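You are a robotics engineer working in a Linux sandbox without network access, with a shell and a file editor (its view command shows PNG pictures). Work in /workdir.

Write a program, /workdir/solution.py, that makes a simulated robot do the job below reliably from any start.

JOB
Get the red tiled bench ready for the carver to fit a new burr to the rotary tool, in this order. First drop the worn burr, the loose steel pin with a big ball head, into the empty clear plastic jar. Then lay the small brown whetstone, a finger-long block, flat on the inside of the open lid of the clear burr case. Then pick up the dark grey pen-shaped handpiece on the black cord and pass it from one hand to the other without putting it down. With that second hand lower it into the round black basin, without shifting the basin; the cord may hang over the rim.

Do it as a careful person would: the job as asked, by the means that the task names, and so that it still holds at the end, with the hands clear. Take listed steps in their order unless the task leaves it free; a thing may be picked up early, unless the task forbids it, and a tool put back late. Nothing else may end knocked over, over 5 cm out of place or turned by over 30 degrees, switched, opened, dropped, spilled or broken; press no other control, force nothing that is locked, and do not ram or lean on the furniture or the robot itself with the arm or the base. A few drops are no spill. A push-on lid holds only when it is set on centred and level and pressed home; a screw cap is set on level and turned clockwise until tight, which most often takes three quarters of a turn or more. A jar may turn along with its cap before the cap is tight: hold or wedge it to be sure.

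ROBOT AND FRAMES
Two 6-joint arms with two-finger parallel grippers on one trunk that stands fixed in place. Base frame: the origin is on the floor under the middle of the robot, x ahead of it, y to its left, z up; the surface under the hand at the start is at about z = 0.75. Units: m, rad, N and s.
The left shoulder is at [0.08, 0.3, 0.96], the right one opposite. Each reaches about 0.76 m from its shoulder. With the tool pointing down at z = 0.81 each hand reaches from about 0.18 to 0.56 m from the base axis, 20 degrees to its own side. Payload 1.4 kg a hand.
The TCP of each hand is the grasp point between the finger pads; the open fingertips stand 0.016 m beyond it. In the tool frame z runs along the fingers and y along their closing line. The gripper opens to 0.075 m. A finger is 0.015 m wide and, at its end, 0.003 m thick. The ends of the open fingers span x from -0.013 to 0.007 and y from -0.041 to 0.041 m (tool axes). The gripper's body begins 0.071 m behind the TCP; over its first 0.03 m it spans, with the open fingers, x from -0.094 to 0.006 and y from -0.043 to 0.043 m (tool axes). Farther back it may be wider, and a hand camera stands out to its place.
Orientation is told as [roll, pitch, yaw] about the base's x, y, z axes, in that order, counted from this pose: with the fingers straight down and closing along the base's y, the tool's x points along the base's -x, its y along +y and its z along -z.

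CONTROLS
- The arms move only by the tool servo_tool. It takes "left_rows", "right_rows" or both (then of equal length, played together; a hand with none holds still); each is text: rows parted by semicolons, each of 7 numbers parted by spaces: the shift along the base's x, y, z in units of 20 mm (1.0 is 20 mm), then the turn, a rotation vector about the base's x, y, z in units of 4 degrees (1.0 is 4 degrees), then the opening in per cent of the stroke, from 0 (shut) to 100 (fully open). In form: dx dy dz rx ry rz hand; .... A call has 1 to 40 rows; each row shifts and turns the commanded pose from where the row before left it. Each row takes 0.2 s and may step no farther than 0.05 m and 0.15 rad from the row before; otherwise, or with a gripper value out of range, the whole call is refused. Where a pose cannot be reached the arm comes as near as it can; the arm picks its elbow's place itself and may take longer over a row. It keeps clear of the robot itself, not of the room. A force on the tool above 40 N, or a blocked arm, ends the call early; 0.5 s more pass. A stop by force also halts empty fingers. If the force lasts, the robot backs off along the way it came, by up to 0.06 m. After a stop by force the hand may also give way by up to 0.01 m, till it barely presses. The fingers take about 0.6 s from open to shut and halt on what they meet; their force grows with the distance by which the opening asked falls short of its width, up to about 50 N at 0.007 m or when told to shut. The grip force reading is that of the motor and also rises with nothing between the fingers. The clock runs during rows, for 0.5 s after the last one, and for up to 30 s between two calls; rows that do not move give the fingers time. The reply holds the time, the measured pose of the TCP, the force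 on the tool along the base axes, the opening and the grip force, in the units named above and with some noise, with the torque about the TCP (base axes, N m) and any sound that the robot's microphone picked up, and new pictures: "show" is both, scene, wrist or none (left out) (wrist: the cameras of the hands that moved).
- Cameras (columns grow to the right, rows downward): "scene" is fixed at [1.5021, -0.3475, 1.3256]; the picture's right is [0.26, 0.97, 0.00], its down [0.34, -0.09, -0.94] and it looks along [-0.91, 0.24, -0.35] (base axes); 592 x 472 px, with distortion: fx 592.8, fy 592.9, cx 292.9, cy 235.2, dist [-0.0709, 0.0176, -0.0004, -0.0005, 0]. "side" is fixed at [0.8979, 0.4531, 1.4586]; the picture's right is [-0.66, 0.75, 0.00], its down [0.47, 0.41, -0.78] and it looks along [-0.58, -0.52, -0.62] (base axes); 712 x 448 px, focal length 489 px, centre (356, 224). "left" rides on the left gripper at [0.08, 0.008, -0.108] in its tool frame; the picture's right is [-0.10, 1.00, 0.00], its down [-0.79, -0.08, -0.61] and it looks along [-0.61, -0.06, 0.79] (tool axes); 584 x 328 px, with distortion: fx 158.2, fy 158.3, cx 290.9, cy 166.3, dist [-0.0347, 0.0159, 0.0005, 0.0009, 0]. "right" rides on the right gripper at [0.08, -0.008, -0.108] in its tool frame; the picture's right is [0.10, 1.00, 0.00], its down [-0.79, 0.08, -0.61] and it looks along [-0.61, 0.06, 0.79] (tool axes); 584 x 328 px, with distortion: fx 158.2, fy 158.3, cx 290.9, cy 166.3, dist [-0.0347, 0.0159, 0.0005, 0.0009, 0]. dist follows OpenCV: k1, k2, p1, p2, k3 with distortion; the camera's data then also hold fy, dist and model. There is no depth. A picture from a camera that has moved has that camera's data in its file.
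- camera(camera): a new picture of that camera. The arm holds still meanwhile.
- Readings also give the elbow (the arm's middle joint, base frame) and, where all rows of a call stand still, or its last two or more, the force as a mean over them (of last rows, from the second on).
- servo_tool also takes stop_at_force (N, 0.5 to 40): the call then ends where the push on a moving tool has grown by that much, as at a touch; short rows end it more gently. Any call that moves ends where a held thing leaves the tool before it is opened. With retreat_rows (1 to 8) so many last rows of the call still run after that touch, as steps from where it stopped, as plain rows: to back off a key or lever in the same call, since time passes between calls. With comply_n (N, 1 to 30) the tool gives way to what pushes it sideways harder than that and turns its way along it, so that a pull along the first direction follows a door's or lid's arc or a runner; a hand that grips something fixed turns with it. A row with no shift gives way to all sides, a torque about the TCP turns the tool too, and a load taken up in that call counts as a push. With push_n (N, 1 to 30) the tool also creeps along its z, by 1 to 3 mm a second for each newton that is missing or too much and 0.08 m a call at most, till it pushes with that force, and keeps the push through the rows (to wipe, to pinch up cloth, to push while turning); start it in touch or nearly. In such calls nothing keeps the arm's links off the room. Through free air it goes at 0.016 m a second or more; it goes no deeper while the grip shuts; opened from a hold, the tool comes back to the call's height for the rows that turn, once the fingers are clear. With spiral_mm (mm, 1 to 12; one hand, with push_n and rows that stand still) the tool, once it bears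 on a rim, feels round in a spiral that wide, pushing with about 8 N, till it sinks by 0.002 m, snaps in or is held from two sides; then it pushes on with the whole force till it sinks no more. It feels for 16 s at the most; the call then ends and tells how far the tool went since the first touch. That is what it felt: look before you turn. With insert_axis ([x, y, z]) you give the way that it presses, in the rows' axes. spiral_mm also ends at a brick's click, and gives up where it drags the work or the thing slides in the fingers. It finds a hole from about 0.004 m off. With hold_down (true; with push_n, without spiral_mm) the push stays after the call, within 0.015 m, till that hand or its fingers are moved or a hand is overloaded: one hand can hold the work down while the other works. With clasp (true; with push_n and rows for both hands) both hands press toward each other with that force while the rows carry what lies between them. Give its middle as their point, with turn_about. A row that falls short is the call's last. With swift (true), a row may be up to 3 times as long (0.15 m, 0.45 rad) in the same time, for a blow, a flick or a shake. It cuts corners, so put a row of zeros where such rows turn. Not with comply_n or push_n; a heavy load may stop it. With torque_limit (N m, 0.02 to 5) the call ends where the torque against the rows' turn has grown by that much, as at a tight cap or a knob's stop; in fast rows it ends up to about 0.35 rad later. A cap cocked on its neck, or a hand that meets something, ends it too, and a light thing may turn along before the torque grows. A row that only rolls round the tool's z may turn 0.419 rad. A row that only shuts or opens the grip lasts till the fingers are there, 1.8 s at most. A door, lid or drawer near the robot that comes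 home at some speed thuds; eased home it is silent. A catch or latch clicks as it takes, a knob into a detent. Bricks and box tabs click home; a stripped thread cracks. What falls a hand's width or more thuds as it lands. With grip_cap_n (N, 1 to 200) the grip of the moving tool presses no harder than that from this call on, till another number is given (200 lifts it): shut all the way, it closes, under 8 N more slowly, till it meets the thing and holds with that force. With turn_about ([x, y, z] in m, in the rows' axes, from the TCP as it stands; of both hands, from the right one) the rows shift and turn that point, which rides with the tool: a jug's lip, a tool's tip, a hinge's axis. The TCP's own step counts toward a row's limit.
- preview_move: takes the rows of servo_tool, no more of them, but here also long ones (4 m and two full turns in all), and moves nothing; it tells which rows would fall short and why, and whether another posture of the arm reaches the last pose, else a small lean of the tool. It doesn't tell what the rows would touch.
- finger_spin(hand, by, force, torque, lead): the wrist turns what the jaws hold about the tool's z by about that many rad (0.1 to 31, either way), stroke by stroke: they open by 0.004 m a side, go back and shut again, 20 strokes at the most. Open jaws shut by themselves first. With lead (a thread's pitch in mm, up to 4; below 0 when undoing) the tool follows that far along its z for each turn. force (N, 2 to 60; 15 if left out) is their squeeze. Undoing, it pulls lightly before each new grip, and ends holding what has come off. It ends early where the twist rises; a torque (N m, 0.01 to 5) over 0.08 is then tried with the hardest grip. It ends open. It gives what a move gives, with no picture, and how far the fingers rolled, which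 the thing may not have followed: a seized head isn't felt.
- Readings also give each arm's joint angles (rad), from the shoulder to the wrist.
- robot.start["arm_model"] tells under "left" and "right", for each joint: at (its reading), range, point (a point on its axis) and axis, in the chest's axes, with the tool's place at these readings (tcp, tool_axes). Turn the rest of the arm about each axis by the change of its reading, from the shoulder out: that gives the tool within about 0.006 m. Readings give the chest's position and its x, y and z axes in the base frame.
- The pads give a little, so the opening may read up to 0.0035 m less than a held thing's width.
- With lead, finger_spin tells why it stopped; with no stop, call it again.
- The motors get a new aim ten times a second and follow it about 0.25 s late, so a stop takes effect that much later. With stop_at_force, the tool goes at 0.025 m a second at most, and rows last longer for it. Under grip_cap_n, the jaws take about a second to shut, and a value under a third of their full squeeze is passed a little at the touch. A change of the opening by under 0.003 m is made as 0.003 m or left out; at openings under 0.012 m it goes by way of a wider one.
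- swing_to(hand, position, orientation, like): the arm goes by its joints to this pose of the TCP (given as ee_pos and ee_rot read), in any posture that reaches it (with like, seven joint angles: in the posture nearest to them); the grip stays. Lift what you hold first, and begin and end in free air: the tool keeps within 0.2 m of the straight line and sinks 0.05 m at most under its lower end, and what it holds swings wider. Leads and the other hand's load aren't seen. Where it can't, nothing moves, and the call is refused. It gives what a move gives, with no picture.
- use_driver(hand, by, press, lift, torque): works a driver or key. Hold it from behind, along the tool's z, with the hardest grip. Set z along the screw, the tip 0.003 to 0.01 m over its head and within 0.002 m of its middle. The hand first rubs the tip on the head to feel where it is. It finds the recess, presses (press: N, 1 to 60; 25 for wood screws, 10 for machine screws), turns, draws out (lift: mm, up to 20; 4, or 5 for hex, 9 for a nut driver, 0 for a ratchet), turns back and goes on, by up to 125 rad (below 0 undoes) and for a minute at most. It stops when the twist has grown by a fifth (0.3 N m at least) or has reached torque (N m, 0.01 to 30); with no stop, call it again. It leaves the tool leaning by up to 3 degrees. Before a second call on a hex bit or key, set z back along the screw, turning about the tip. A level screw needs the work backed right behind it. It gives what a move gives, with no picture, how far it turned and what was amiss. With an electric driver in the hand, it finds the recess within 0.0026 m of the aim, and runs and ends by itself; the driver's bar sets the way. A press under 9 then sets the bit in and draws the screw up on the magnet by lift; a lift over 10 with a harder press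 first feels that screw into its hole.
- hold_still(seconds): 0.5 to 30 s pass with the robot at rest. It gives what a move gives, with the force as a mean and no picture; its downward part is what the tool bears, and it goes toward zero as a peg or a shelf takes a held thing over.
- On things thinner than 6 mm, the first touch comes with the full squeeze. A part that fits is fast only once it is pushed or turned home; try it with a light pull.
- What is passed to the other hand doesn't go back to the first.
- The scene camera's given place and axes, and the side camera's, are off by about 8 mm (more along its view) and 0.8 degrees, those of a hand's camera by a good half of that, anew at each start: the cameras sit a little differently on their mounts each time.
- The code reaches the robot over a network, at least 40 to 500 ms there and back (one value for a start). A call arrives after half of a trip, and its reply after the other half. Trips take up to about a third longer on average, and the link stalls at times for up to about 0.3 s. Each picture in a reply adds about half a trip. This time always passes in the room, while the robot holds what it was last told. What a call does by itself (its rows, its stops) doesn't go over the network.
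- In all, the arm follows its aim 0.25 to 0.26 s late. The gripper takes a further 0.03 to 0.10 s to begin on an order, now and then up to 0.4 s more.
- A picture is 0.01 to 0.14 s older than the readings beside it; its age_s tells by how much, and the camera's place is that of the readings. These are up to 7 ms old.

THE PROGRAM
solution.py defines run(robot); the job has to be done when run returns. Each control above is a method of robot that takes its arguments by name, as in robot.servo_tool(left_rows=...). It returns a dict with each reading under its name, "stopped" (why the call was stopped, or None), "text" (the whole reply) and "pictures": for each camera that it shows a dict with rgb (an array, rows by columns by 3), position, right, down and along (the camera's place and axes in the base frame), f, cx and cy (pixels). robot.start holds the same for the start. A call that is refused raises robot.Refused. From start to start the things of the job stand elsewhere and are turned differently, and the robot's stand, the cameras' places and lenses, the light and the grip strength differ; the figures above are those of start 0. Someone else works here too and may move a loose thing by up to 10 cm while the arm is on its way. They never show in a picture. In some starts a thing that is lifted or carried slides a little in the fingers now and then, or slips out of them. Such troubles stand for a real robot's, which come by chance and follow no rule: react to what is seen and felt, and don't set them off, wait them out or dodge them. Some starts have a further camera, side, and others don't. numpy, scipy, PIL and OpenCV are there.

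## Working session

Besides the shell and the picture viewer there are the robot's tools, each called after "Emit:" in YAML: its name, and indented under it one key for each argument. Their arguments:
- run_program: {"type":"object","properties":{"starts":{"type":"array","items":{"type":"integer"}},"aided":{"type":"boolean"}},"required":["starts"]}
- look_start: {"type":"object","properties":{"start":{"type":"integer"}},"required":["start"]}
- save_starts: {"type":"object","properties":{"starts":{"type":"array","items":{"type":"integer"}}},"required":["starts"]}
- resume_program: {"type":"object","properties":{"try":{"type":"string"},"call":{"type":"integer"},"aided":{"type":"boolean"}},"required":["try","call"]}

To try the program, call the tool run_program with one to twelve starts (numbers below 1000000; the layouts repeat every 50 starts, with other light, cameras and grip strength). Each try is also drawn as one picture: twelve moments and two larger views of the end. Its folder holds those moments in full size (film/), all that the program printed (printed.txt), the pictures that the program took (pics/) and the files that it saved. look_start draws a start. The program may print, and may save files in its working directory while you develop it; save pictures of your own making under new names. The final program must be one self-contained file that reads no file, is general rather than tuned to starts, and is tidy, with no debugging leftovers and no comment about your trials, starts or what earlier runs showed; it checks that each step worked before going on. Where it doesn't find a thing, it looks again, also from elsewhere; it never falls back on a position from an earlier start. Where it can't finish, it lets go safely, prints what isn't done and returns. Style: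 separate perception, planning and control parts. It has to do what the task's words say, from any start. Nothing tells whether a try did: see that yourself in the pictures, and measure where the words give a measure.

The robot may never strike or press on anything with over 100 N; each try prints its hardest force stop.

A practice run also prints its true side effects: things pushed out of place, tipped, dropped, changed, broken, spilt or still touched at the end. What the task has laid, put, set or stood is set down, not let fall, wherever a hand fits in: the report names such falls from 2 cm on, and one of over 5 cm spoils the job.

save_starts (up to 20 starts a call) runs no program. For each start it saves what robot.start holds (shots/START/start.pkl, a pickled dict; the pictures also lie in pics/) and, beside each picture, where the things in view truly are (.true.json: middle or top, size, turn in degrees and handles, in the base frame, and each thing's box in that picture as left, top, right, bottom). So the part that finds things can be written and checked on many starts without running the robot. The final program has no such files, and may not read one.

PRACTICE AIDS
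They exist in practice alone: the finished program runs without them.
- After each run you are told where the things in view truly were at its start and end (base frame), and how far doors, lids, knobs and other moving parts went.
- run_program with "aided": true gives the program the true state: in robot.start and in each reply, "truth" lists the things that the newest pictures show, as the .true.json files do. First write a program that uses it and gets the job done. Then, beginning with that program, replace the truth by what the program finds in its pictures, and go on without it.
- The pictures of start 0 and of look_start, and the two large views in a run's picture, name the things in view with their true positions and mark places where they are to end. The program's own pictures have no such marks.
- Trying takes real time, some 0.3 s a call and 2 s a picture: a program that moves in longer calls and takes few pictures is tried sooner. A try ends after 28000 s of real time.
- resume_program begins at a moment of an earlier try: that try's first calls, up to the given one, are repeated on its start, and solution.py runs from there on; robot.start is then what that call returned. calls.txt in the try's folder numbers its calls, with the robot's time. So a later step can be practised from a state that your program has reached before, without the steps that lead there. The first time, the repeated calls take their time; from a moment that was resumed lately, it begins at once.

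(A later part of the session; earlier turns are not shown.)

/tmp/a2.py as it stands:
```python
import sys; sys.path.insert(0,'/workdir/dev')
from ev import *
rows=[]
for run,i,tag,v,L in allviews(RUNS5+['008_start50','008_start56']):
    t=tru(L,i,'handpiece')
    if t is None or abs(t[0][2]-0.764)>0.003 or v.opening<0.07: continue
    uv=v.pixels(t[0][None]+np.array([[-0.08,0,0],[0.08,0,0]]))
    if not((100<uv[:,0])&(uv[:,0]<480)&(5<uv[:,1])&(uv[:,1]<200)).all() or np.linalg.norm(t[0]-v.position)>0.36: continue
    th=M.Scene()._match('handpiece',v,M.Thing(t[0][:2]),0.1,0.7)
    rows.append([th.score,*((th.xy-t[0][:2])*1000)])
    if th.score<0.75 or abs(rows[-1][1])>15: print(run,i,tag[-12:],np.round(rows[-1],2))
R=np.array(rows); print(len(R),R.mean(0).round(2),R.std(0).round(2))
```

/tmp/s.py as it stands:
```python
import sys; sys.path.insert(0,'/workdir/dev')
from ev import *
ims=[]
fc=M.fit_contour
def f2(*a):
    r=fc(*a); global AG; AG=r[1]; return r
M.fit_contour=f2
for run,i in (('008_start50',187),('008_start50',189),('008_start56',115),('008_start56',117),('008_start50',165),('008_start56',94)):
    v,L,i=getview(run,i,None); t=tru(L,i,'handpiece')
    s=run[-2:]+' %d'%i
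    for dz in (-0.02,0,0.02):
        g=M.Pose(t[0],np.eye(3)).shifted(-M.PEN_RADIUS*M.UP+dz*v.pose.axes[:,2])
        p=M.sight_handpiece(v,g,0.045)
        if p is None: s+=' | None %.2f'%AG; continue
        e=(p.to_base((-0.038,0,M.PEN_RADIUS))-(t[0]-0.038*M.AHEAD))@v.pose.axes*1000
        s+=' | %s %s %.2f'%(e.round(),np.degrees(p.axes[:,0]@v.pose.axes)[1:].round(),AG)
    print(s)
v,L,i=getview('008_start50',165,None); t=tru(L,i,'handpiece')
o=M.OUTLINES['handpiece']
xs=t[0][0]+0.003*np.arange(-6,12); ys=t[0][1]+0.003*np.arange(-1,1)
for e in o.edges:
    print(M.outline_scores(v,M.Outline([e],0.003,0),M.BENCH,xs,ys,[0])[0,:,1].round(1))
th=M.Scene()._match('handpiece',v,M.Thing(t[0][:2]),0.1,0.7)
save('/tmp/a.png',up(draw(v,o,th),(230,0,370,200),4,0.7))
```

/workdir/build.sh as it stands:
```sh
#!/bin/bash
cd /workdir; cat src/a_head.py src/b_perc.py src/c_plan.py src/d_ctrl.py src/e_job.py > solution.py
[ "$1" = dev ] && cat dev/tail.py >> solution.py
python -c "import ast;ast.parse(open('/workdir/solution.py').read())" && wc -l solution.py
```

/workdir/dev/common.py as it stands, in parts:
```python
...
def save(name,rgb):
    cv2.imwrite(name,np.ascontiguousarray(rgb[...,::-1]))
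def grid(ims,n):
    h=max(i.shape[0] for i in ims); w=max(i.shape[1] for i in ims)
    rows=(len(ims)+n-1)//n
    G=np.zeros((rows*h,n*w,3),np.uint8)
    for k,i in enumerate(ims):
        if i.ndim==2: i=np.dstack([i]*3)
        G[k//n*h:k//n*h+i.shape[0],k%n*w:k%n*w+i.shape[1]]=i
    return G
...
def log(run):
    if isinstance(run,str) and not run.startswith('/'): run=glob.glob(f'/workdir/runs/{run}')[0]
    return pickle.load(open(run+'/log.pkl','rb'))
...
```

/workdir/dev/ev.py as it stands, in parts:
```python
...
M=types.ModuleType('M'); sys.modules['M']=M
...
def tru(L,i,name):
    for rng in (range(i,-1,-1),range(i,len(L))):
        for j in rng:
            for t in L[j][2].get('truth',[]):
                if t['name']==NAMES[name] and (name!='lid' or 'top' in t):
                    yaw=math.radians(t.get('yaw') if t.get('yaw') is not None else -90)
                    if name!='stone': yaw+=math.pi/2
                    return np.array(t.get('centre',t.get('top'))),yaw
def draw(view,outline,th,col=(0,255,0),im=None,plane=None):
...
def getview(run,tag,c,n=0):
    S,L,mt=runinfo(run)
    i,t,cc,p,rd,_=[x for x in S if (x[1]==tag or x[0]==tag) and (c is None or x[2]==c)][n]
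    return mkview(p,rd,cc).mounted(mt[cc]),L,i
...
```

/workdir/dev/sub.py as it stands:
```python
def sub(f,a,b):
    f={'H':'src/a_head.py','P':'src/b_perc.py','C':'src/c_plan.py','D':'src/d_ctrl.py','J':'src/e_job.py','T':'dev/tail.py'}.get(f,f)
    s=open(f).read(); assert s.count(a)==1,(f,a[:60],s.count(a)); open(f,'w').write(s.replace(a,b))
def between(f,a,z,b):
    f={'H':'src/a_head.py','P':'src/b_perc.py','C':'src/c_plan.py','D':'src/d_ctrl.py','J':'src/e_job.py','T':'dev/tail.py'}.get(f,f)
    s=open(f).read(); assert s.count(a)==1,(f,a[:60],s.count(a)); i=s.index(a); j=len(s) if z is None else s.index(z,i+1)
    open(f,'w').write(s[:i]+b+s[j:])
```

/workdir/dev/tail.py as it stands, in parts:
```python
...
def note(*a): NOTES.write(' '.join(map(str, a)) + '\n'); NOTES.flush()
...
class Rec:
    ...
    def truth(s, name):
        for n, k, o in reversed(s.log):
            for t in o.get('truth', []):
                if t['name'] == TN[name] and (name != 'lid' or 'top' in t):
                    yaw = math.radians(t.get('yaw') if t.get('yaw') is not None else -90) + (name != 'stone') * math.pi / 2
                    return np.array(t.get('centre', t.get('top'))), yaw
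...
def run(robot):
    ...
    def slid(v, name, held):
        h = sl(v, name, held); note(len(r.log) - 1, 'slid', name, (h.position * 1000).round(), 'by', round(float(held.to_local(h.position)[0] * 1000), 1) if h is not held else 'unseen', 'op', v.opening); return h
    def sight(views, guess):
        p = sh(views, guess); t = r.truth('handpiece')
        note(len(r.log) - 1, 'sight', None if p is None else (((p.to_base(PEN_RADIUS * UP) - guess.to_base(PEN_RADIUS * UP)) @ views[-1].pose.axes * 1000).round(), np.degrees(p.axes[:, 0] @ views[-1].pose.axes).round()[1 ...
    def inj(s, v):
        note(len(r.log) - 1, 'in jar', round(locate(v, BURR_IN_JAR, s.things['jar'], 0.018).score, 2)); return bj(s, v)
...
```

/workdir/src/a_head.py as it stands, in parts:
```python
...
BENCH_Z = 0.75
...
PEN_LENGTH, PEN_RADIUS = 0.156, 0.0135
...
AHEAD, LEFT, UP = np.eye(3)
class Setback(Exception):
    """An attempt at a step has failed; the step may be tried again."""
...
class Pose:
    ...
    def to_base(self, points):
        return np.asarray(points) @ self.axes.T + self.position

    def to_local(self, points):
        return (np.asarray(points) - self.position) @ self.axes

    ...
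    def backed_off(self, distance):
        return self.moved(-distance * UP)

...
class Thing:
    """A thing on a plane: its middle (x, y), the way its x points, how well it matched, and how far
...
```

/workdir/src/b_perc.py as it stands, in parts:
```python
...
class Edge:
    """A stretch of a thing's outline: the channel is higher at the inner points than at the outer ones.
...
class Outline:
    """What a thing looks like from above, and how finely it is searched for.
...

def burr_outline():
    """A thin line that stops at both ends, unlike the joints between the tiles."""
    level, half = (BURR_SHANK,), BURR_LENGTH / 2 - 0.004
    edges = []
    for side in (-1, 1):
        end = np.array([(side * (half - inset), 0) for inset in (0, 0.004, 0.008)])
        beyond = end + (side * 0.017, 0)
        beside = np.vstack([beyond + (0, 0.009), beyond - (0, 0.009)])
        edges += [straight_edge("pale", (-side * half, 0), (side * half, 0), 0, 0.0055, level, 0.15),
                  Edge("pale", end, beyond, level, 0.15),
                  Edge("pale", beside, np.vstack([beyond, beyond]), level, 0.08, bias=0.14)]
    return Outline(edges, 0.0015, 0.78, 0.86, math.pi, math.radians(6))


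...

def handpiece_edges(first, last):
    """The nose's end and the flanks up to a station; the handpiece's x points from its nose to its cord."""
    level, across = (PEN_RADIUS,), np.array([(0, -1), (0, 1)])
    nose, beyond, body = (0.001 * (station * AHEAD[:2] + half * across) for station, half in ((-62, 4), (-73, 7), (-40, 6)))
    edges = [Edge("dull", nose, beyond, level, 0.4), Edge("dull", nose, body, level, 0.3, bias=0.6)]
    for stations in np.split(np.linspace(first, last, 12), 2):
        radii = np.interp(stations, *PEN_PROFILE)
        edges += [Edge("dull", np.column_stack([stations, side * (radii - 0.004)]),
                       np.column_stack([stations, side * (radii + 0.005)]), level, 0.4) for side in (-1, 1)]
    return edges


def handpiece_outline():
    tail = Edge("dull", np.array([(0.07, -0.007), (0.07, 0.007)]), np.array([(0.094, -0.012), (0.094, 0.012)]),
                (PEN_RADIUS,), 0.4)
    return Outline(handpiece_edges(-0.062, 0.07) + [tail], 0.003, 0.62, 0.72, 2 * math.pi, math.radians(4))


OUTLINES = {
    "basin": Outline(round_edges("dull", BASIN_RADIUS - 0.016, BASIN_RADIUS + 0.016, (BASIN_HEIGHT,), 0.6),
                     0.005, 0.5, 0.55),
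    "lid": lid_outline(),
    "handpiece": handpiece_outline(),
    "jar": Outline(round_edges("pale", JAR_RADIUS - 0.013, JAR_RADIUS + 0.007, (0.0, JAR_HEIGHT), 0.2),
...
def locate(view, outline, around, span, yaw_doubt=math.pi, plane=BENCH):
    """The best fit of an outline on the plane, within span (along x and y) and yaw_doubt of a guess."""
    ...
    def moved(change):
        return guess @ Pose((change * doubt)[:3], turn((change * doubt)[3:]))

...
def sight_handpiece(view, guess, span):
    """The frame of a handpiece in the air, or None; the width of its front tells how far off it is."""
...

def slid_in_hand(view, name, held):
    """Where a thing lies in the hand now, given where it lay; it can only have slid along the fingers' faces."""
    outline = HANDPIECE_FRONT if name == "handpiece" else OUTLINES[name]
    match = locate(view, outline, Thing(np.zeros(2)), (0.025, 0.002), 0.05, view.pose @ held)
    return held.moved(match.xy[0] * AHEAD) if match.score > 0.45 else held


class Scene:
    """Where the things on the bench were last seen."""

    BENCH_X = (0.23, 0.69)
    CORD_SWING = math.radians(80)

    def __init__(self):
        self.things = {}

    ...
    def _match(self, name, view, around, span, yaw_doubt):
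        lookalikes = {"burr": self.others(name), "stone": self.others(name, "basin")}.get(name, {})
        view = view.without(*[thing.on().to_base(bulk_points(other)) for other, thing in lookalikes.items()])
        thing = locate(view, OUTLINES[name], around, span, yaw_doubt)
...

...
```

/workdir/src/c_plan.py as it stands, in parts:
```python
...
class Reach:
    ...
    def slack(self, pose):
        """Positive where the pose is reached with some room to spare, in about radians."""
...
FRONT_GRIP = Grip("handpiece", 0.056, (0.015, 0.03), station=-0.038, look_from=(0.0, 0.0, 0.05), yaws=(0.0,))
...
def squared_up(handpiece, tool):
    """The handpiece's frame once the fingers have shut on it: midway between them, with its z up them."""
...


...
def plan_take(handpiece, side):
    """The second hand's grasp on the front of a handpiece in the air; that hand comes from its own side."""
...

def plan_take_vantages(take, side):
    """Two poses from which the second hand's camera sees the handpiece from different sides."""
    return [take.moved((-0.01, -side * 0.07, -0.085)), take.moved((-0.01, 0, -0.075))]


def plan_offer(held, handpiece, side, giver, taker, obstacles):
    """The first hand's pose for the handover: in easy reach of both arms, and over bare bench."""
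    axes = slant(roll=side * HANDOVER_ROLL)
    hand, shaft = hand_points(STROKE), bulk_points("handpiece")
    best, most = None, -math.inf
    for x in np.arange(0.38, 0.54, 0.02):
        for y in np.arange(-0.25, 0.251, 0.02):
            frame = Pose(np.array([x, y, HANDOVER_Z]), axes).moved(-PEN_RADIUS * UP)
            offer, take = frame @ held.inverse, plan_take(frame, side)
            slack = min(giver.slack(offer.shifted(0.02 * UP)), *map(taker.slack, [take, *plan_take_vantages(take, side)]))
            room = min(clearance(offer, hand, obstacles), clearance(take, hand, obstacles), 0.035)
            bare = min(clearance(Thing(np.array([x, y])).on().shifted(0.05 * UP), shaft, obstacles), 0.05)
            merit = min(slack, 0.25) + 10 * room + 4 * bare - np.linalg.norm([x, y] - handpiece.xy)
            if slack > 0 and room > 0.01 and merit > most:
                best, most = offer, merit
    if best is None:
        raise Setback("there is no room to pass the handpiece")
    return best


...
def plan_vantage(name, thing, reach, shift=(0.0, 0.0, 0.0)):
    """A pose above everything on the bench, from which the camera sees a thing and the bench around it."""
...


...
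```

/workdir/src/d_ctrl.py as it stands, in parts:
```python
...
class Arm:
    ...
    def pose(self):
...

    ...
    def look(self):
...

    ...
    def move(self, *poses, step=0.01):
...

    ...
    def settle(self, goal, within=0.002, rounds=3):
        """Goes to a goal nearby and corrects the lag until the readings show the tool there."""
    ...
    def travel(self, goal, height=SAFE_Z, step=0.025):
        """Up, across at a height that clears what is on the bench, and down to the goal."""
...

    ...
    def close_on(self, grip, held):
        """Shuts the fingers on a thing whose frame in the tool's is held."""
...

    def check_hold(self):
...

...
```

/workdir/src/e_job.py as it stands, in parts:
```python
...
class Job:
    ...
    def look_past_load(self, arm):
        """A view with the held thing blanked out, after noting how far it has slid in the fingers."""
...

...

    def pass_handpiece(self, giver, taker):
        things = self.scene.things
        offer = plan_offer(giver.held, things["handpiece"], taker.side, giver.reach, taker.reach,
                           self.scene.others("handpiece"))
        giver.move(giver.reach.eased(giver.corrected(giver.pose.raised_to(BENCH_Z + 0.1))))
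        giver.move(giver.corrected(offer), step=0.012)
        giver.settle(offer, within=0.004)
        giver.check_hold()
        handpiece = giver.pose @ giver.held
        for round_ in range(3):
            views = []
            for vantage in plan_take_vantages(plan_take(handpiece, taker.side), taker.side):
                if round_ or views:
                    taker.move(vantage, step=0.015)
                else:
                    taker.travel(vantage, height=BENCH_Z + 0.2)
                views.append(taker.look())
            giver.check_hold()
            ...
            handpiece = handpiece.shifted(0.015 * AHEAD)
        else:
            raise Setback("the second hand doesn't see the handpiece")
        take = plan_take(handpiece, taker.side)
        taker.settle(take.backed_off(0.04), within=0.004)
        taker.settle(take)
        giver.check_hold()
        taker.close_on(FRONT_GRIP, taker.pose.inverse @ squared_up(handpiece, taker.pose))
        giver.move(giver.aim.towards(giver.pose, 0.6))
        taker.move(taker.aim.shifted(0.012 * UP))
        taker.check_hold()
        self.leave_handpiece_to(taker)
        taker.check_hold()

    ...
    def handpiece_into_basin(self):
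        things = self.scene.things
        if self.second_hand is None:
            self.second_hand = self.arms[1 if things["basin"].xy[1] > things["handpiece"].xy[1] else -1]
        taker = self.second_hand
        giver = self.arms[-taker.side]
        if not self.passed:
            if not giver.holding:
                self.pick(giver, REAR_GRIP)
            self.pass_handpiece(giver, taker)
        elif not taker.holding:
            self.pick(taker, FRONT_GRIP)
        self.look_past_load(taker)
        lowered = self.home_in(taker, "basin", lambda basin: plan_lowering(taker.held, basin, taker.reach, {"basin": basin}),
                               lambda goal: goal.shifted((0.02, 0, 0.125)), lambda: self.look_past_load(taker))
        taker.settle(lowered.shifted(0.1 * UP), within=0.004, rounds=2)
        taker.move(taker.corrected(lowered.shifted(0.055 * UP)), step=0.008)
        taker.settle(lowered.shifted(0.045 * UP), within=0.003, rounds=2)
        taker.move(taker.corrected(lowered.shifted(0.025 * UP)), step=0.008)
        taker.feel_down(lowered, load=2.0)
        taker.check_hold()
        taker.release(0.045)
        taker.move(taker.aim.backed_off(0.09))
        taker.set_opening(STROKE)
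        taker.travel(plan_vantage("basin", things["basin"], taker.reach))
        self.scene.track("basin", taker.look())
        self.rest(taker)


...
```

View /tmp/a.png

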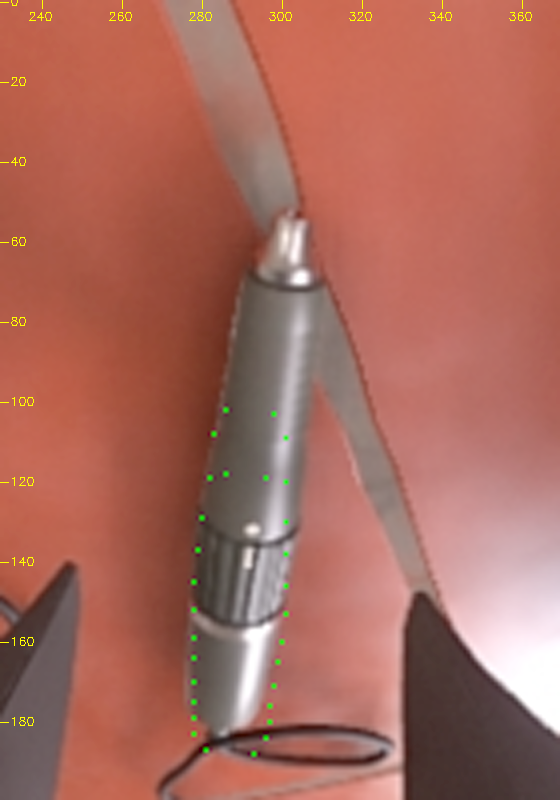

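```bash
cd /workdir && python - <<'E'
import sys; sys.path.insert(0,'dev')
from sub import *
between('P','def handpiece_edges','    for stations in np.split','''def handpiece_edges(first, last):
    """The nose's end and the flanks up to a station; the handpiece's x points from its nose to its cord."""
    level, nose = (PEN_RADIUS,), mirrored((-0.062, 0.004))
    edges = [Edge("dull", np.vstack([nose, nose]), mirrored((-0.073, 0.008), (-0.086, 0.003)), level, 0.4),
             Edge("dull", nose, mirrored((-0.04, 0.006)), level, 0.3, bias=0.6)]
''')
sub('P','def burr_outline():','''def mirrored(*points):
    return np.array([(x, side * y) for x, y in points for side in (-1, 1)])


def burr_outline():''')
between('P','    tail = Edge(','    return Outline(handpiece_edges(-0.062, 0.07)','''    tail = Edge("dull", mirrored((0.065, 0.007)), mirrored((0.11, 0.012)), (PEN_RADIUS,), 0.4)
''')
between('P','def slid_in_hand','class Scene','''def slid_in_hand(view, name, held):
    """Where a thing lies in the hand now, given where it lay; it can only have slid along the fingers' faces."""
    if name == "handpiece":
        return held
    match = locate(view, OUTLINES[name], Thing(np.zeros(2)), (0.02, 0.002), 0.05, view.pose @ held)
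    return held.moved(match.xy[0] * AHEAD) if match.score > 0.5 else held


''')
between('C','def plan_take_vantages','def plan_offer','''TAKE_STANDOFFS = (0.075, 0.035, 0.0)


''')
sub('C','*map(taker.slack, [take, *plan_take_vantages(take, side)]))','*[taker.slack(take.backed_off(way)) for way in TAKE_STANDOFFS])')
between('J','''        handpiece = giver.pose @ giver.held
''','''        giver.move(giver.aim.towards''','''        handpiece = self.reach_for(giver, taker)
        taker.close_on(FRONT_GRIP, taker.pose.inverse @ squared_up(handpiece, taker.pose))
''')
sub('J','''    def pass_handpiece(self''','''    def reach_for(self, giver, taker):
        """Brings the second hand's open fingers round the handpiece, sighting it anew at each stage."""
        handpiece = giver.pose @ giver.held
        taker.travel(plan_take(handpiece, taker.side).backed_off(TAKE_STANDOFFS[0]), height=BENCH_Z + 0.2)
        span = 0.045
        for standoff in TAKE_STANDOFFS + (0.0,) * 3:
            taker.settle(plan_take(handpiece, taker.side).backed_off(standoff), within=0.003 + 0.1 * standoff)
            giver.check_hold()
            seen = sight_handpiece(taker.look(), handpiece, span)
            if seen is None:
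                if span > 0.02 and standoff < TAKE_STANDOFFS[0]:
                    break
                continue
            handpiece, span = seen, 0.018
            offset = taker.pose.to_local(plan_take(handpiece, taker.side).position)
            if (np.abs(offset) < (0.005, 0.004, 0.006)).all():
                return handpiece
        raise Setback("the second hand can't make out the handpiece")

    def pass_handpiece(self''')
sub('J','''        self.look_past_load(taker)
        lowered =''','''        lowered =''')
sub('J','''        taker.travel(plan_vantage("basin", things["basin"], taker.reach))
''','''        taker.travel(plan_vantage("basin", things["basin"], taker.reach, (-0.03, 0, 0)))
''')
between('T','    def sight(','    def inj(','''    def sight(v, guess, span):
        p = sh(v, guess, span); t = r.truth('handpiece'); S = (-0.038, 0, PEN_RADIUS)
        note(len(r.log) - 1, 'sight', None if p is None else f'at {(v.pose.to_local(p.to_base(S)) * 1000).round()} moved {((p.to_base(S) - guess.to_base(S)) @ v.pose.axes * 1000).round()} axis {np.degrees(p.axes[:, 0] @ v.pose.axes).round()[1:]}'); return p
''')
sub('T',"h = sl(v, name, held); note(","h = sl(v, name, held); name == 'handpiece' and note(len(r.log) - 1, 'op', v.opening); name != 'handpiece' and note(")
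E
python /tmp/a2.py; python /tmp/s.py | head -4; ./build.sh dev
```

```text
005_start26 42 jar check [  0.87 -17.8  -11.32]
29 [ 0.89 -1.24  0.57] [0.04 7.21 6.35]
50 187 | [ 4. -4.  1.] [-0.  4.] 0.96 | [ 4. -4.  2.] [-0.  4.] 0.96 | [ 3. -4.  2.] [-0.  4.] 0.98
50 189 | [ 0. -2. -0.] [-1.  4.] 0.94 | [-0. -3.  0.] [-1.  4.] 0.93 | [ 0. -3. -0.] [-1.  4.] 0.94
56 115 | [  6.   9. -20.] [3. 7.] 0.96 | [  6.   9. -20.] [3. 7.] 0.96 | [  6.   9. -20.] [3. 7.] 0.96
56 117 | [ -3.  11. -24.] [4. 5.] 0.80 | [ -3.  11. -22.] [4. 5.] 0.80 | [ -3.  11. -22.] [4. 5.] 0.80
1317 solution.py
```

Emit:
run_program:
  starts: [1,4,5,7,8,9]
  aided: true

```text
start 1: the program ran to its end; ended at 331 s after 181 calls; force stops 1, the hardest at 40 N; side effects: none; picture: runs/009_start1/film.png
truly, at the start (base frame, m): round burr middle [0.406, -0.12, 0.753], turned -90.0 degrees; plastic jar top [0.5, -0.3, 0.753], turned -90.0 degrees; small whetstone middle [0.344, 0.361, 0.757], turned -59.0 degrees; burr case lid top [0.513, 0.28, 0.754], turned -90.0 degrees; rotary handpiece middle [0.54, -0.16, 0.763], turned -90.0 degrees; black rubber basin top [0.52, 0.07, 0.754], turned -90.0 degrees; plastic jar middle [0.5, -0.3, 0.797], turned -90.0 degrees; burr case lid middle [0.513, 0.28, 0.753], turned to 180.0 degrees (shut 0.0, open 180.0); burr rack middle [0.58, 0.28, 0.762], turned to 38.7 degrees (shut 0.0, open 75.0); needle burr middle [0.593, 0.289, 0.772], turned -90.0 degrees; drum burr middle [0.59, 0.3, 0.77], turned -90.0 degrees; cone burr middle [0.593, 0.312, 0.772], turned -90.0 degrees; ball burr middle [0.591, 0.324, 0.771], turned -90.0 degrees; ball burr middle [0.589, 0.265, 0.769], turned -90.0 degrees; drum burr middle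 [0.593, 0.271, 0.772], turned -90.0 degrees; drum burr middle [0.593, 0.329, 0.772], turned -90.0 degrees
truly, at the end (base frame, m): round burr middle [0.495, -0.295, 0.757], turned -90.0 degrees; plastic jar top [0.5, -0.3, 0.753], turned -90.0 degrees; small whetstone middle [0.509, 0.276, 0.761], turned -94.0 degrees; burr case lid top [0.512, 0.28, 0.754], turned -90.0 degrees; rotary handpiece middle [0.527, 0.072, 0.785], turned 15.0 degrees; black rubber basin top [0.52, 0.07, 0.754], turned -90.0 degrees; plastic jar middle [0.5, -0.3, 0.797], turned -90.0 degrees; burr case lid middle [0.512, 0.28, 0.753], turned to 180.0 degrees (shut 0.0, open 180.0); glue bottle middle [0.45, 0.5, 0.799], turned -90.0 degrees; burr rack middle [0.579, 0.28, 0.762], turned to 38.6 degrees (shut 0.0, open 75.0); needle burr middle [0.59, 0.318, 0.771], turned -90.0 degrees; needle burr middle [0.592, 0.289, 0.772], turned -90.0 degrees; flame burr middle [0.589, 0.306, 0.77], turned -90.0 degrees; ball burr middle [0.588, 0.295, 0.769], turned -90.0 degrees; drum burr middle [0.589, 0.3, 0.77], turned -90.0 degrees; flame burr middle [0.589, 0.277, 0.77], turned -90.0 degrees
truly, parts that move: burr case lid turns from 0 (shut) to 180 (open) degrees: 180 at the start, 180 to 180 on the way, 180 at the end; burr rack turns from 0 (shut) to 75 (open) degrees: 38.7 at the start, 38.6 to 38.7 on the way, 38.6 at the end; collet ring turns from 0 (shut) to 60 (open) degrees: 0 at the start, 0 to 0 on the way, 0 at the end; burr case lid turns from 0 (shut) to 180 (open) degrees: 180 at the start, 180 to 180 on the way, 180 at the end; power switch turns from -14 (shut) to 14 (open) degrees: -14 at the start, -14 to -14 on the way, -14 at the end
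Setback in passing the handpiece and lowering it into the basin: the right arm stopped: stopped in row 2 (right hand): the force on the tool passed its limit at 40 N (the readings are from after the stop); the commanded pose is now the measured one.
Done.

start 4: the program ran to its end; ended at 346 s after 199 calls; force stops 0; side effects: none; picture: runs/009_start4/film.png
truly, at the start (base frame, m): round burr middle [0.406, -0.12, 0.753], turned -90.0 degrees; plastic jar top [0.5, -0.3, 0.753], turned -90.0 degrees; small whetstone middle [0.311, 0.322, 0.757], turned -140.0 degrees; burr case lid top [0.513, 0.28, 0.754], turned -90.0 degrees; rotary handpiece middle [0.54, -0.16, 0.763], turned -90.0 degrees; black rubber basin top [0.52, 0.07, 0.754], turned -90.0 degrees; plastic jar middle [0.5, -0.3, 0.797], turned -90.0 degrees; collet ring middle [0.541, -0.16, 0.763], turned to 0.0 degrees (shut 0.0, open 60.0); handpiece rest middle [0.66, -0.4, 0.765], turned -90.0 degrees; handpiece cord middle [0.696, -0.237, 0.757]; black rubber basin middle [0.52, 0.07, 0.786], turned -90.0 degrees; burr case lid middle [0.513, 0.28, 0.753], turned to 180.0 degrees (shut 0.0, open 180.0); pale stick offcut middle [0.786, -0.158, 0.756], turned -68.0 degrees; power switch middle [0.837, -0.366, 0.842], turned to -14.0 degrees (shut -14.0, open 14.0)
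truly, at the end (base frame, m): round burr middle [0.495, -0.301, 0.757], turned -91.0 degrees; plastic jar top [0.5, -0.3, 0.753], turned -90.0 degrees; small whetstone middle [0.311, 0.322, 0.757], turned -140.0 degrees; burr case lid top [0.513, 0.28, 0.754], turned -90.0 degrees; rotary handpiece middle [0.54, -0.16, 0.763], turned -90.0 degrees; black rubber basin top [0.515, 0.08, 0.754], turned -96.0 degrees; plastic jar middle [0.5, -0.3, 0.797], turned -90.0 degrees; burr case lid middle [0.513, 0.28, 0.753], turned to 180.0 degrees (shut 0.0, open 180.0); glue bottle middle [0.45, 0.5, 0.799], turned -90.0 degrees; burr rack middle [0.58, 0.28, 0.762], turned to 38.7 degrees (shut 0.0, open 75.0); flame burr middle [0.59, 0.306, 0.77], turned -90.0 degrees; ball burr middle [0.589, 0.294, 0.769], turned -90.0 degrees; flame burr middle [0.59, 0.277, 0.77], turned -90.0 degrees; cone burr middle [0.59, 0.283, 0.77], turned -90.0 degrees; drum burr middle [0.59, 0.3, 0.77], turned -90.0 degrees; cone burr middle [0.593, 0.312, 0.772], turned -90.0 degrees
truly, parts that move: collet ring turns from 0 (shut) to 60 (open) degrees: 0 at the start, 0 to 0 on the way, 0 at the end; burr case lid turns from 0 (shut) to 180 (open) degrees: 180 at the start, 180 to 180 on the way, 180 at the end; power switch turns from -14 (shut) to 14 (open) degrees: -14 at the start, -14 to -14 on the way, -14 at the end; direction switch slides from 0 (shut) to 16 (open) mm: 0 at the start, 0 to 0 on the way, 0 at the end; burr rack turns from 0 (shut) to 75 (open) degrees: 38.7 at the start, 38.7 to 38.7 on the way, 38.7 at the end; speed dial turns from 0 (shut) to 270 (open) degrees: 0 at the start, 0 to 0 on the way, 0 at the end
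Setback in laying the whetstone on the lid: the stone is nowhere to be seen.
Setback in laying the whetstone on the lid: there is no clear pose within reach to take the stone.
Setback in laying the whetstone on the lid: the stone is nowhere to be seen.
Setback in laying the whetstone on the lid: the stone is nowhere to be seen.
Setback in laying the whetstone on the lid: the stone is nowhere to be seen.
Setback in laying the whetstone on the lid: the stone is nowhere to be seen.
Not done: laying the whetstone on the lid; passing the handpiece and lowering it into the basin.

start 5: the program ran to its end; ended at 229 s after 144 calls; force stops 0; side effects: none; picture: runs/009_start5/film.png
truly, at the start (base frame, m): round burr middle [0.406, -0.12, 0.753], turned -90.0 degrees; plastic jar top [0.5, -0.3, 0.753], turned -90.0 degrees; small whetstone middle [0.34, 0.367, 0.757], turned 139.0 degrees; burr case lid top [0.513, 0.28, 0.754], turned -90.0 degrees; rotary handpiece middle [0.54, -0.16, 0.763], turned -90.0 degrees; black rubber basin top [0.52, 0.07, 0.754], turned -90.0 degrees; plastic jar middle [0.5, -0.3, 0.797], turned -90.0 degrees; burr case lid middle [0.513, 0.28, 0.753], turned to 180.0 degrees (shut 0.0, open 180.0); burr rack middle [0.58, 0.28, 0.762], turned to 38.7 degrees (shut 0.0, open 75.0); flame burr middle [0.59, 0.306, 0.77], turned -90.0 degrees; ball burr middle [0.589, 0.294, 0.769], turned -90.0 degrees; needle burr middle [0.593, 0.289, 0.772], turned -90.0 degrees; drum burr middle [0.59, 0.3, 0.77], turned -90.0 degrees; flame burr middle [0.59, 0.277, 0.77], turned -90.0 degrees; ball burr middle [0.591, 0.324, 0.771], turned -90.0 degrees; cone burr middle [0.593, 0.312, 0.772], turned -90.0 degrees
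truly, at the end (base frame, m): round burr middle [0.495, -0.3, 0.757], turned 75.0 degrees; plastic jar top [0.5, -0.3, 0.753], turned -90.0 degrees; small whetstone middle [0.51, 0.278, 0.761], turned 86.0 degrees; burr case lid top [0.511, 0.28, 0.754], turned -90.0 degrees; rotary handpiece middle [0.529, 0.071, 0.786], turned 10.0 degrees; black rubber basin top [0.52, 0.07, 0.754], turned -90.0 degrees; plastic jar middle [0.5, -0.3, 0.797], turned -90.0 degrees; burr case lid middle [0.511, 0.28, 0.753], turned to 180.0 degrees (shut 0.0, open 180.0); glue bottle middle [0.45, 0.5, 0.799], turned -90.0 degrees; burr rack middle [0.578, 0.28, 0.762], turned to 38.6 degrees (shut 0.0, open 75.0); needle burr middle [0.589, 0.318, 0.771], turned -90.0 degrees; needle burr middle [0.592, 0.289, 0.772], turned -90.0 degrees; flame burr middle [0.589, 0.306, 0.77], turned -90.0 degrees; ball burr middle [0.587, 0.295, 0.769], turned -90.0 degrees; flame burr middle [0.588, 0.277, 0.77], turned -90.0 degrees; cone burr middle [0.588, 0.283, 0.77], turned -90.0 degrees
truly, parts that move: burr case lid turns from 0 (shut) to 180 (open) degrees: 180 at the start, 180 to 180 on the way, 180 at the end; burr rack turns from 0 (shut) to 75 (open) degrees: 38.7 at the start, 38.6 to 38.7 on the way, 38.6 at the end; collet ring turns from 0 (shut) to 60 (open) degrees: 0 at the start, 0 to 0 on the way, 0 at the end; burr case lid turns from 0 (shut) to 180 (open) degrees: 180 at the start, 180 to 180 on the way, 180 at the end; burr case lid turns from 0 (shut) to 180 (open) degrees: 180 at the start, 180 to 180 on the way, 180 at the end; power switch turns from -14 (shut) to 14 (open) degrees: -14 at the start, -14 to -14 on the way, -14 at the end
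Done.

start 7: the program ran to its end; ended at 335 s after 185 calls; force stops 0; side effects: none; picture: runs/009_start7/film.png
truly, at the start (base frame, m): round burr middle [0.456, -0.12, 0.753], turned -90.0 degrees; plastic jar top [0.55, -0.3, 0.753], turned -90.0 degrees; small whetstone middle [0.485, 0.372, 0.757], turned 88.0 degrees; burr case lid top [0.563, 0.28, 0.754], turned -90.0 degrees; rotary handpiece middle [0.59, -0.16, 0.763], turned -90.0 degrees; black rubber basin top [0.57, 0.07, 0.754], turned -90.0 degrees; plastic jar middle [0.55, -0.3, 0.797], turned -90.0 degrees; collet ring middle [0.591, -0.16, 0.763], turned to 0.0 degrees (shut 0.0, open 60.0); handpiece rest middle [0.71, -0.4, 0.765], turned -90.0 degrees; handpiece cord middle [0.746, -0.237, 0.757]; black rubber basin middle [0.57, 0.07, 0.786], turned -90.0 degrees
truly, at the end (base frame, m): round burr middle [0.545, -0.301, 0.757], turned -85.0 degrees; plastic jar top [0.55, -0.3, 0.753], turned -90.0 degrees; small whetstone middle [0.561, 0.279, 0.761], turned -92.0 degrees; burr case lid top [0.562, 0.28, 0.754], turned -90.0 degrees; rotary handpiece middle [0.574, 0.077, 0.785], turned -38.0 degrees; black rubber basin top [0.57, 0.07, 0.754], turned -90.0 degrees; plastic jar middle [0.55, -0.3, 0.797], turned -90.0 degrees; burr case lid middle [0.562, 0.28, 0.753], turned to 180.0 degrees (shut 0.0, open 180.0); glue bottle middle [0.5, 0.5, 0.799], turned -90.0 degrees; burr rack middle [0.629, 0.28, 0.762], turned to 38.0 degrees (shut 0.0, open 75.0); needle burr middle [0.64, 0.318, 0.771], turned -90.0 degrees; needle burr middle [0.643, 0.289, 0.772], turned -90.0 degrees; flame burr middle [0.64, 0.306, 0.77], turned -90.0 degrees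; ball burr middle [0.638, 0.295, 0.769], turned -90.0 degrees; flame burr middle [0.639, 0.277, 0.77], turned -90.0 degrees; cone burr middle [0.639, 0.283, 0.77], turned -90.0 degrees
truly, parts that move: collet ring turns from 0 (shut) to 60 (open) degrees: 0 at the start, 0 to 0.4 on the way, 0 at the end; burr case lid turns from 0 (shut) to 180 (open) degrees: 180 at the start, 180 to 180 on the way, 180 at the end; burr rack turns from 0 (shut) to 75 (open) degrees: 38.7 at the start, 38 to 38.7 on the way, 38 at the end; power switch turns from -14 (shut) to 14 (open) degrees: -14 at the start, -14 to -14 on the way, -14 at the end; direction switch slides from 0 (shut) to 16 (open) mm: 0 at the start, 0 to 0 on the way, 0 at the end; burr case lid turns from 0 (shut) to 180 (open) degrees: 180 at the start, 180 to 180 on the way, 180 at the end
Setback in laying the whetstone on the lid: the lid has moved.
Done.

start 8: the program ran to its end; ended at 235 s after 147 calls; force stops 0; side effects: none; picture: runs/009_start8/film.png
truly, at the start (base frame, m): round burr middle [0.356, -0.12, 0.753], turned -90.0 degrees; plastic jar top [0.45, -0.3, 0.753], turned -90.0 degrees; small whetstone middle [0.296, 0.287, 0.757], turned 180.0 degrees; burr case lid top [0.463, 0.28, 0.754], turned -90.0 degrees; rotary handpiece middle [0.49, -0.16, 0.763], turned -90.0 degrees; black rubber basin top [0.47, 0.07, 0.754], turned -90.0 degrees; plastic jar middle [0.45, -0.3, 0.797], turned -90.0 degrees; collet ring middle [0.491, -0.16, 0.763], turned to 0.0 degrees (shut 0.0, open 60.0); handpiece rest middle [0.61, -0.4, 0.765], turned -90.0 degrees; handpiece cord middle [0.646, -0.237, 0.757]; black rubber basin middle [0.47, 0.07, 0.786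], turned -90.0 degrees; burr case lid middle [0.463, 0.28, 0.753], turned to 180.0 degrees (shut 0.0, open 180.0); pale stick offcut middle [0.736, -0.158, 0.756], turned -68.0 degrees; power switch middle [0.787, -0.366, 0.842], turned to -14.0 degrees (shut -14.0, open 14.0); needle burr middle [0.543, 0.231, 0.772], turned -90.0 degrees; ball burr middle [0.542, 0.237, 0.771], turned -90.0 degrees
truly, at the end (base frame, m): round burr middle [0.444, -0.301, 0.757], turned -54.0 degrees; plastic jar top [0.45, -0.3, 0.753], turned -90.0 degrees; small whetstone middle [0.46, 0.279, 0.761], turned 88.0 degrees; burr case lid top [0.463, 0.28, 0.754], turned -90.0 degrees; rotary handpiece middle [0.488, 0.064, 0.785], turned -110.0 degrees; black rubber basin top [0.47, 0.07, 0.754], turned -90.0 degrees; plastic jar middle [0.45, -0.3, 0.797], turned -90.0 degrees; burr case lid middle [0.463, 0.28, 0.753], turned to 180.0 degrees (shut 0.0, open 180.0); glue bottle middle [0.4, 0.5, 0.799], turned -90.0 degrees; burr rack middle [0.53, 0.28, 0.762], turned to 37.4 degrees (shut 0.0, open 75.0); needle burr middle [0.541, 0.318, 0.77], turned -90.0 degrees; flame burr middle [0.541, 0.306, 0.77], turned -90.0 degrees; needle burr middle [0.544, 0.289, 0.772], turned -90.0 degrees; ball burr middle [0.539, 0.294, 0.769], turned -90.0 degrees; drum burr middle [0.54, 0.3, 0.769], turned -90.0 degrees; cone burr middle [0.54, 0.283, 0.769], turned -90.0 degrees
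truly, parts that move: collet ring turns from 0 (shut) to 60 (open) degrees: 0 at the start, 0 to 0 on the way, 0 at the end; burr case lid turns from 0 (shut) to 180 (open) degrees: 180 at the start, 180 to 180 on the way, 180 at the end; power switch turns from -14 (shut) to 14 (open) degrees: -14 at the start, -14 to -14 on the way, -14 at the end; burr rack turns from 0 (shut) to 75 (open) degrees: 38.7 at the start, 37.4 to 38.7 on the way, 37.4 at the end; burr case lid turns from 0 (shut) to 180 (open) degrees: 180 at the start, 180 to 180 on the way, 180 at the end; direction switch slides from 0 (shut) to 16 (open) mm: 0 at the start, 0 to 0 on the way, 0 at the end
Done.

start 9: the program ran to its end; ended at 260 s after 156 calls; force stops 0; side effects: none; picture: runs/009_start9/film.png
truly, at the start (base frame, m): round burr middle [0.456, -0.12, 0.753], turned -90.0 degrees; plastic jar top [0.55, -0.3, 0.753], turned -90.0 degrees; small whetstone middle [0.477, 0.367, 0.757], turned -77.0 degrees; burr case lid top [0.563, 0.28, 0.754], turned -90.0 degrees; rotary handpiece middle [0.59, -0.16, 0.763], turned -90.0 degrees; black rubber basin top [0.57, 0.07, 0.754], turned -90.0 degrees; plastic jar middle [0.55, -0.3, 0.797], turned -90.0 degrees; collet ring middle [0.591, -0.16, 0.763], turned to 0.0 degrees (shut 0.0, open 60.0); handpiece rest middle [0.71, -0.4, 0.765], turned -90.0 degrees; handpiece cord middle [0.746, -0.237, 0.757]; black rubber basin middle [0.57, 0.07, 0.786], turned -90.0 degrees
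truly, at the end (base frame, m): round burr middle [0.537, -0.292, 0.757], turned 140.0 degrees; plastic jar top [0.55, -0.3, 0.753], turned -90.0 degrees; small whetstone middle [0.559, 0.283, 0.761], turned 90.0 degrees; burr case lid top [0.562, 0.28, 0.754], turned -90.0 degrees; rotary handpiece middle [0.571, 0.072, 0.784], turned -37.0 degrees; black rubber basin top [0.57, 0.07, 0.754], turned -90.0 degrees; plastic jar middle [0.55, -0.3, 0.797], turned -90.0 degrees; burr case lid middle [0.562, 0.28, 0.753], turned to 180.0 degrees (shut 0.0, open 180.0); glue bottle middle [0.5, 0.5, 0.799], turned -90.0 degrees; burr rack middle [0.629, 0.28, 0.762], turned to 38.6 degrees (shut 0.0, open 75.0); needle burr middle [0.64, 0.318, 0.771], turned -90.0 degrees; needle burr middle [0.643, 0.289, 0.772], turned -90.0 degrees; flame burr middle [0.64, 0.306, 0.77], turned -90.0 degrees; ball burr middle [0.638, 0.295, 0.769], turned -90.0 degrees; flame burr middle [0.64, 0.277, 0.77], turned -90.0 degrees; cone burr middle [0.639, 0.283, 0.77], turned -90.0 degrees
truly, parts that move: collet ring turns from 0 (shut) to 60 (open) degrees: 0 at the start, 0 to 0 on the way, 0 at the end; power switch turns from -14 (shut) to 14 (open) degrees: -14 at the start, -14 to -14 on the way, -14 at the end; burr case lid turns from 0 (shut) to 180 (open) degrees: 180 at the start, 180 to 180 on the way, 180 at the end; burr rack turns from 0 (shut) to 75 (open) degrees: 38.7 at the start, 38.6 to 38.7 on the way, 38.6 at the end; burr case lid turns from 0 (shut) to 180 (open) degrees: 180 at the start, 180 to 180 on the way, 180 at the end
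Done.
```

```bash
cd /workdir; grep -E 'stone|!!|STOP|basin' runs/009_start4/notes.txt | cut -c1-125 | uniq -f1 | head -24; echo; sed -n '/on lid/,$p' runs/009_start1/notes.txt | cut -c1-125; echo; grep -B7 -A3 'has moved' runs/009_start7/notes.txt | cut -c1-125; grep -h -E 'sight|op 0.0[12]....?$' runs/009_start{5,7,8,9}/notes.txt | grep -v slid
```

```text
12 search basin [0.518 0.071] 0 s=0.90 rise=-6 err=[-2.  1.] 0
12 search stone [ 0.664 -0.388] -79 s=0.84 rise=0 err=[ 353. -710.] 61
49 stone_onto_lid/pick/find/spot left hand out of reach, approached as far as the arm can: row 24 (row 24: the arm is stretch
50 track stone pick/find/spot NONE
51 stone_onto_lid/pick/find/spot left hand out of reach, approached as far as the arm can: row 1 (row 1: the arm is stretched
52 track stone pick/find/spot NONE
53 stone_onto_lid/pick/find/spot left hand out of reach, approached as far as the arm can: row 1 (row 1: the arm is stretched
54 track stone pick/find/spot NONE
55 stone_onto_lid/pick/find/spot left hand out of reach, approached as far as the arm can: row 1 (row 1: the arm is stretched
56 track stone pick/find/spot NONE
57 stone_onto_lid/pick/find/spot left hand out of reach, approached as far as the arm can: row 1 (row 1: the arm is stretched
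58 track stone pick/find/spot NONE
67 search stone NONE
67 !! Setback in laying the whetstone on the lid: the stone is nowhere to be seen.
76 stone_onto_lid/pick/find/spot left hand out of reach, approached as far as the arm can: row 24 (row 24: the arm is stretch
77 track stone pick/find/spot NONE
78 stone_onto_lid/pick/find/spot left hand out of reach, approached as far as the arm can: row 1 (row 1: the arm is stretched
79 track stone pick/find/spot [ 0.746 -0.297] -125 s=0.82 rise=0 err=[ 435. -619.] 15
79 !! Setback in laying the whetstone on the lid: there is no clear pose within reach to take the stone.
88 stone_onto_lid/pick/find/spot left hand out of reach, approached as far as the arm can: row 23 (row 23: the arm is stretch
89 track stone pick/find/spot NONE
90 stone_onto_lid/pick/find/spot left hand out of reach, approached as far as the arm can: row 1 (row 1: the arm is stretched
91 track stone pick/find/spot NONE
92 stone_onto_lid/pick/find/spot left hand out of reach, approached as far as the arm can: row 1 (row 1: the arm is stretched

104 on lid True
107 track handpiece pick/find/spot [ 0.549 -0.145] 0 s=0.81 rise=0 err=[ 9. 15.] 0
109 track handpiece pick/home_in [ 0.555 -0.15 ] 4 s=0.71 rise=0 err=[15. 10.] 4
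111 track handpiece pick/home_in [ 0.541 -0.156] -8 s=0.69 rise=0 err=[1. 4.] -8
113 track handpiece pick/home_in [ 0.553 -0.153] 3 s=0.80 rise=0 err=[13.  7.] 3
115 track handpiece pick/home_in [ 0.551 -0.152] 2 s=0.80 rise=0 err=[11.  8.] 2
117 handpiece_into_basin/pick right hand out of reach, approached as far as the arm can: row 6 (row 6: the arm can't take tha
119 STOP handpiece_into_basin/pick stopped in row 2 (right hand): the force on the tool passed its limit at 40 N (the reading
119 handpiece_into_basin/pick right hand out of reach, approached as far as the arm can: row 1 (row 1: the arm can't take tha
119 !! Setback in passing the handpiece and lowering it into the basin: the right arm stopped: stopped in row 2 (right hand):
127 track handpiece pick/find/spot [ 0.553 -0.144] 1 s=0.75 rise=0 err=[13. 16.] 1
129 track handpiece pick/home_in [ 0.552 -0.15 ] 3 s=0.77 rise=0 err=[12. 10.] 3
141 track handpiece pick [ 0.568 -0.155] 3 s=0.67 rise=0 err=[28.  5.] 3
144 op 0.0279
149 sight at [13. 19. 69.] moved [ 11.  14. -10.] axis [3. 4.]
151 sight at [-3.  2. 27.] moved [ 2.  1. -5.] axis [-0.  4.]
154 sight at [-4. -2. -0.] moved [-1. -1.  3.] axis [-0.  7.]
162 op 0.0208
162 track basin home_in/look_past_load [0.518 0.07 ] 0 s=0.73 rise=3 err=[-2.  0.] 0
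180 track basin handpiece_into_basin [0.516 0.071] 0 s=0.87 rise=2 err=[-4.  1.] 0
181 !! Done.
time 330.4 calls 182

72 track stone pick/home_in [0.475 0.359] 81 s=0.90 rise=0 err=[-10. -13.] -7
84 track stone pick [0.477 0.359] 76 s=0.91 rise=0 err=[ -8. -13.] -12
87 slid stone [-10.  -0.  18.] by 10.7 op 0.0271
89 slid stone [-10.  -0.  18.] by unseen op 0.0271
89 track lid home_in/look_past_load [0.563 0.279] -4 s=0.64 rise=0 err=[ 0. -1.] -4
97 slid stone [-8. -0. 18.] by -2.2 op 0.0271
97 track lid look_past_load [0.588 0.277] -9 s=0.56 rise=0 err=[25. -3.] -9
97 !! Setback in laying the whetstone on the lid: the lid has moved.
103 slid stone [-8. -0. 18.] by unseen op 0.0271
103 track lid home_in/look_past_load [0.562 0.282] -6 s=0.72 rise=0 err=[-1.  2.] -6
105 slid stone [-8. -0. 18.] by unseen op 0.0271
111 sight at [25.  1. 65.] moved [ 22.  -5. -13.] axis [2. 5.]
113 sight at [-3.  2. 29.] moved [ 3.  0. -3.] axis [-0.  3.]
116 sight at [-1. -0.  1.] moved [ 0. -0.  3.] axis [0. 7.]
151 sight at [ 9. 13. 82.] moved [13. 14.  9.] axis [-6.  3.]
153 sight at [-4. -0. 35.] moved [ 2. -2.  3.] axis [-1.  2.]
156 sight at [-1. -1. -4.] moved [ 0. -1. -1.] axis [0. 4.]
108 sight at [ 15. -29.  65.] moved [ 13. -35. -14.] axis [0. 5.]
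110 sight at [-6. -5. 37.] moved [ 2. -1.  3.] axis [-1.  4.]
112 sight at [ 0. -2. -3.] moved [ 3.  1. -1.] axis [-0.  7.]
123 sight at [19. 20. 77.] moved [16. 12.  2.] axis [3. 4.]
125 sight at [-4. -0. 32.] moved [-1.  0. -1.] axis [-1.  3.]
128 sight at [-4. -2. -1.] moved [-1. -1.  2.] axis [-0.  6.]
```

```bash
cd /workdir && cat > /tmp/a.py <<'E'
import sys; sys.path.insert(0,'/workdir/dev')
from ev import *
ims=[]
for run,i in (('009_start4',9),('009_start4',11),('009_start7',97),('009_start1',111)):
    v,L,i=getview(run,i,None); name={'4':'stone','7':'lid','1':'handpiece'}[run[-1]]; t=tru(L,i,name)
    th=M.Scene()._match(name,v,M.Thing(t[0][:2],t[1]),0.03,0.5); print(th,t)
    ims.append(draw(v,M.OUTLINES[name],th))
save('/tmp/a.png',cv2.resize(grid(ims,2),None,fx=1.4,fy=1.4))
L=log('009_start1')
for i in range(108,121):
    n,k,o=L[i]
    if n!='camera': print(i,k['tag'][-16:],o['right_ee_pos'],np.degrees(o['right_ee_rot']).round(),o['right_wrist_force'],o['right_joint angles'],k['right_rows'].count(';')+1,k['right_rows'].split(';')[0])
print([l for l in L[117][2]['text'].splitlines() if 'reach' in l])
E
python /tmp/a.py
```

```text
Thing(xy=array([0.29606632, 0.32448431]), yaw=np.float64(-2.5223483916392233), score=np.float64(0.7457941505644057), rise=0.0) (array([0.311, 0.322, 0.757]), -2.443460952792061)
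Thing(xy=array([0.25100004, 0.26200032]), yaw=np.float64(3.089724720176564), score=np.float64(0.29999998211860657), rise=0.0) (array([0.311, 0.322, 0.757]), -2.443460952792061)
Thing(xy=array([0.5648361 , 0.27653402]), yaw=np.float64(-0.05133612220636952), score=0.71523517370224, rise=0.0) (array([0.563, 0.28 , 0.754]), 0.0)
Thing(xy=array([ 0.53521181, -0.15233943]), yaw=np.float64(0.0361083917069287), score=0.7223821878433228, rise=0.0) (array([ 0.54 , -0.16 ,  0.763]), 0.0)
108 home_in/approach [0.5351, -0.1444, 0.8076] [ -0. -19.   1.] [5.8, 1.8, -1.1] [0.326, 0.895, 0.0, 1.22, 0.717, 1.677, 0.297] 7 -0.1104 -0.0338 -0.7114 -0.2141 -0.1882 -0.0087 100.0000
110 home_in/approach [0.541, -0.1471, 0.8139] [ -0. -20.   4.] [6.2, 3.4, 0.1] [0.318, 0.876, 0.0, 1.232, 0.689, 1.662, 0.23] 2 0.3114 -0.3512 0.3718 0.1092 -0.3259 0.9067 100.0000
112 home_in/approach [0.5297, -0.1549, 0.8203] [  0. -17.  -7.] [4.8, 1.6, -1.3] [0.302, 0.874, 0.0, 1.199, 0.799, 1.682, 0.407] 4 -0.2049 -0.1227 0.0247 0.0652 0.3766 -0.9671 100.0000
114 home_in/approach [0.5418, -0.1549, 0.821] [ -0. -17.   2.] [-6.8, -1.2, -1.0] [0.297, 0.923, 0.0, 1.108, 0.827, 1.651, 0.257] 3 0.2755 0.0385 -0.1230 -0.0474 0.0985 1.1885 100.0000
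116 _into_basin/pick [0.5423, -0.1545, 0.8211] [ -0. -17.   2.] [-6.7, -1.5, -0.3] [0.297, 0.925, 0.0, 1.105, 0.827, 1.648, 0.25] 5 0.0000 0.0000 0.0000 0.0000 0.0000 0.0000 82.6667
117 _into_basin/pick [0.5929, -0.1501, 0.8193] [  1. -17.   1.] [-4.9, 0.4, 2.0] [0.274, 1.346, 0.0, 0.291, 1.215, 1.634, 0.239] 7 0.4247 0.0318 -0.0477 0.0081 0.0379 -0.0183 82.6667
118 _into_basin/pick [0.5888, -0.1513, 0.8168] [  0. -16.   1.] [-13.8, -3.5, -0.2] [0.274, 1.318, 0.0, 0.358, 1.194, 1.635, 0.239] 2 0.0179 -0.0292 -0.1960 -0.1296 0.2222 0.0090 82.6667
119 _into_basin/pick [0.5455, -0.161, 0.7659] [-3. -5.  2.] [-1.9, -1.0, 2.9] [0.279, 1.381, 0.0, 0.436, 1.258, 1.634, 0.239] 2 0.2229 0.0308 -0.0710 -0.0557 0.0235 0.0153 82.6667
120 recover [0.5443, -0.1612, 0.8034] [-2. -8.  2.] [13.5, 3.4, -0.9] [0.279, 1.161, 0.0, 0.723, 1.126, 1.635, 0.244] 5 -0.0408 0.0209 0.4979 0.0699 -0.2400 -0.0000 82.6667
["right hand out of reach, approached as far as the arm can: row 6 (row 6: the arm can't take that pose from this posture; short by 0.004 m and 0.0 rad)"]
```

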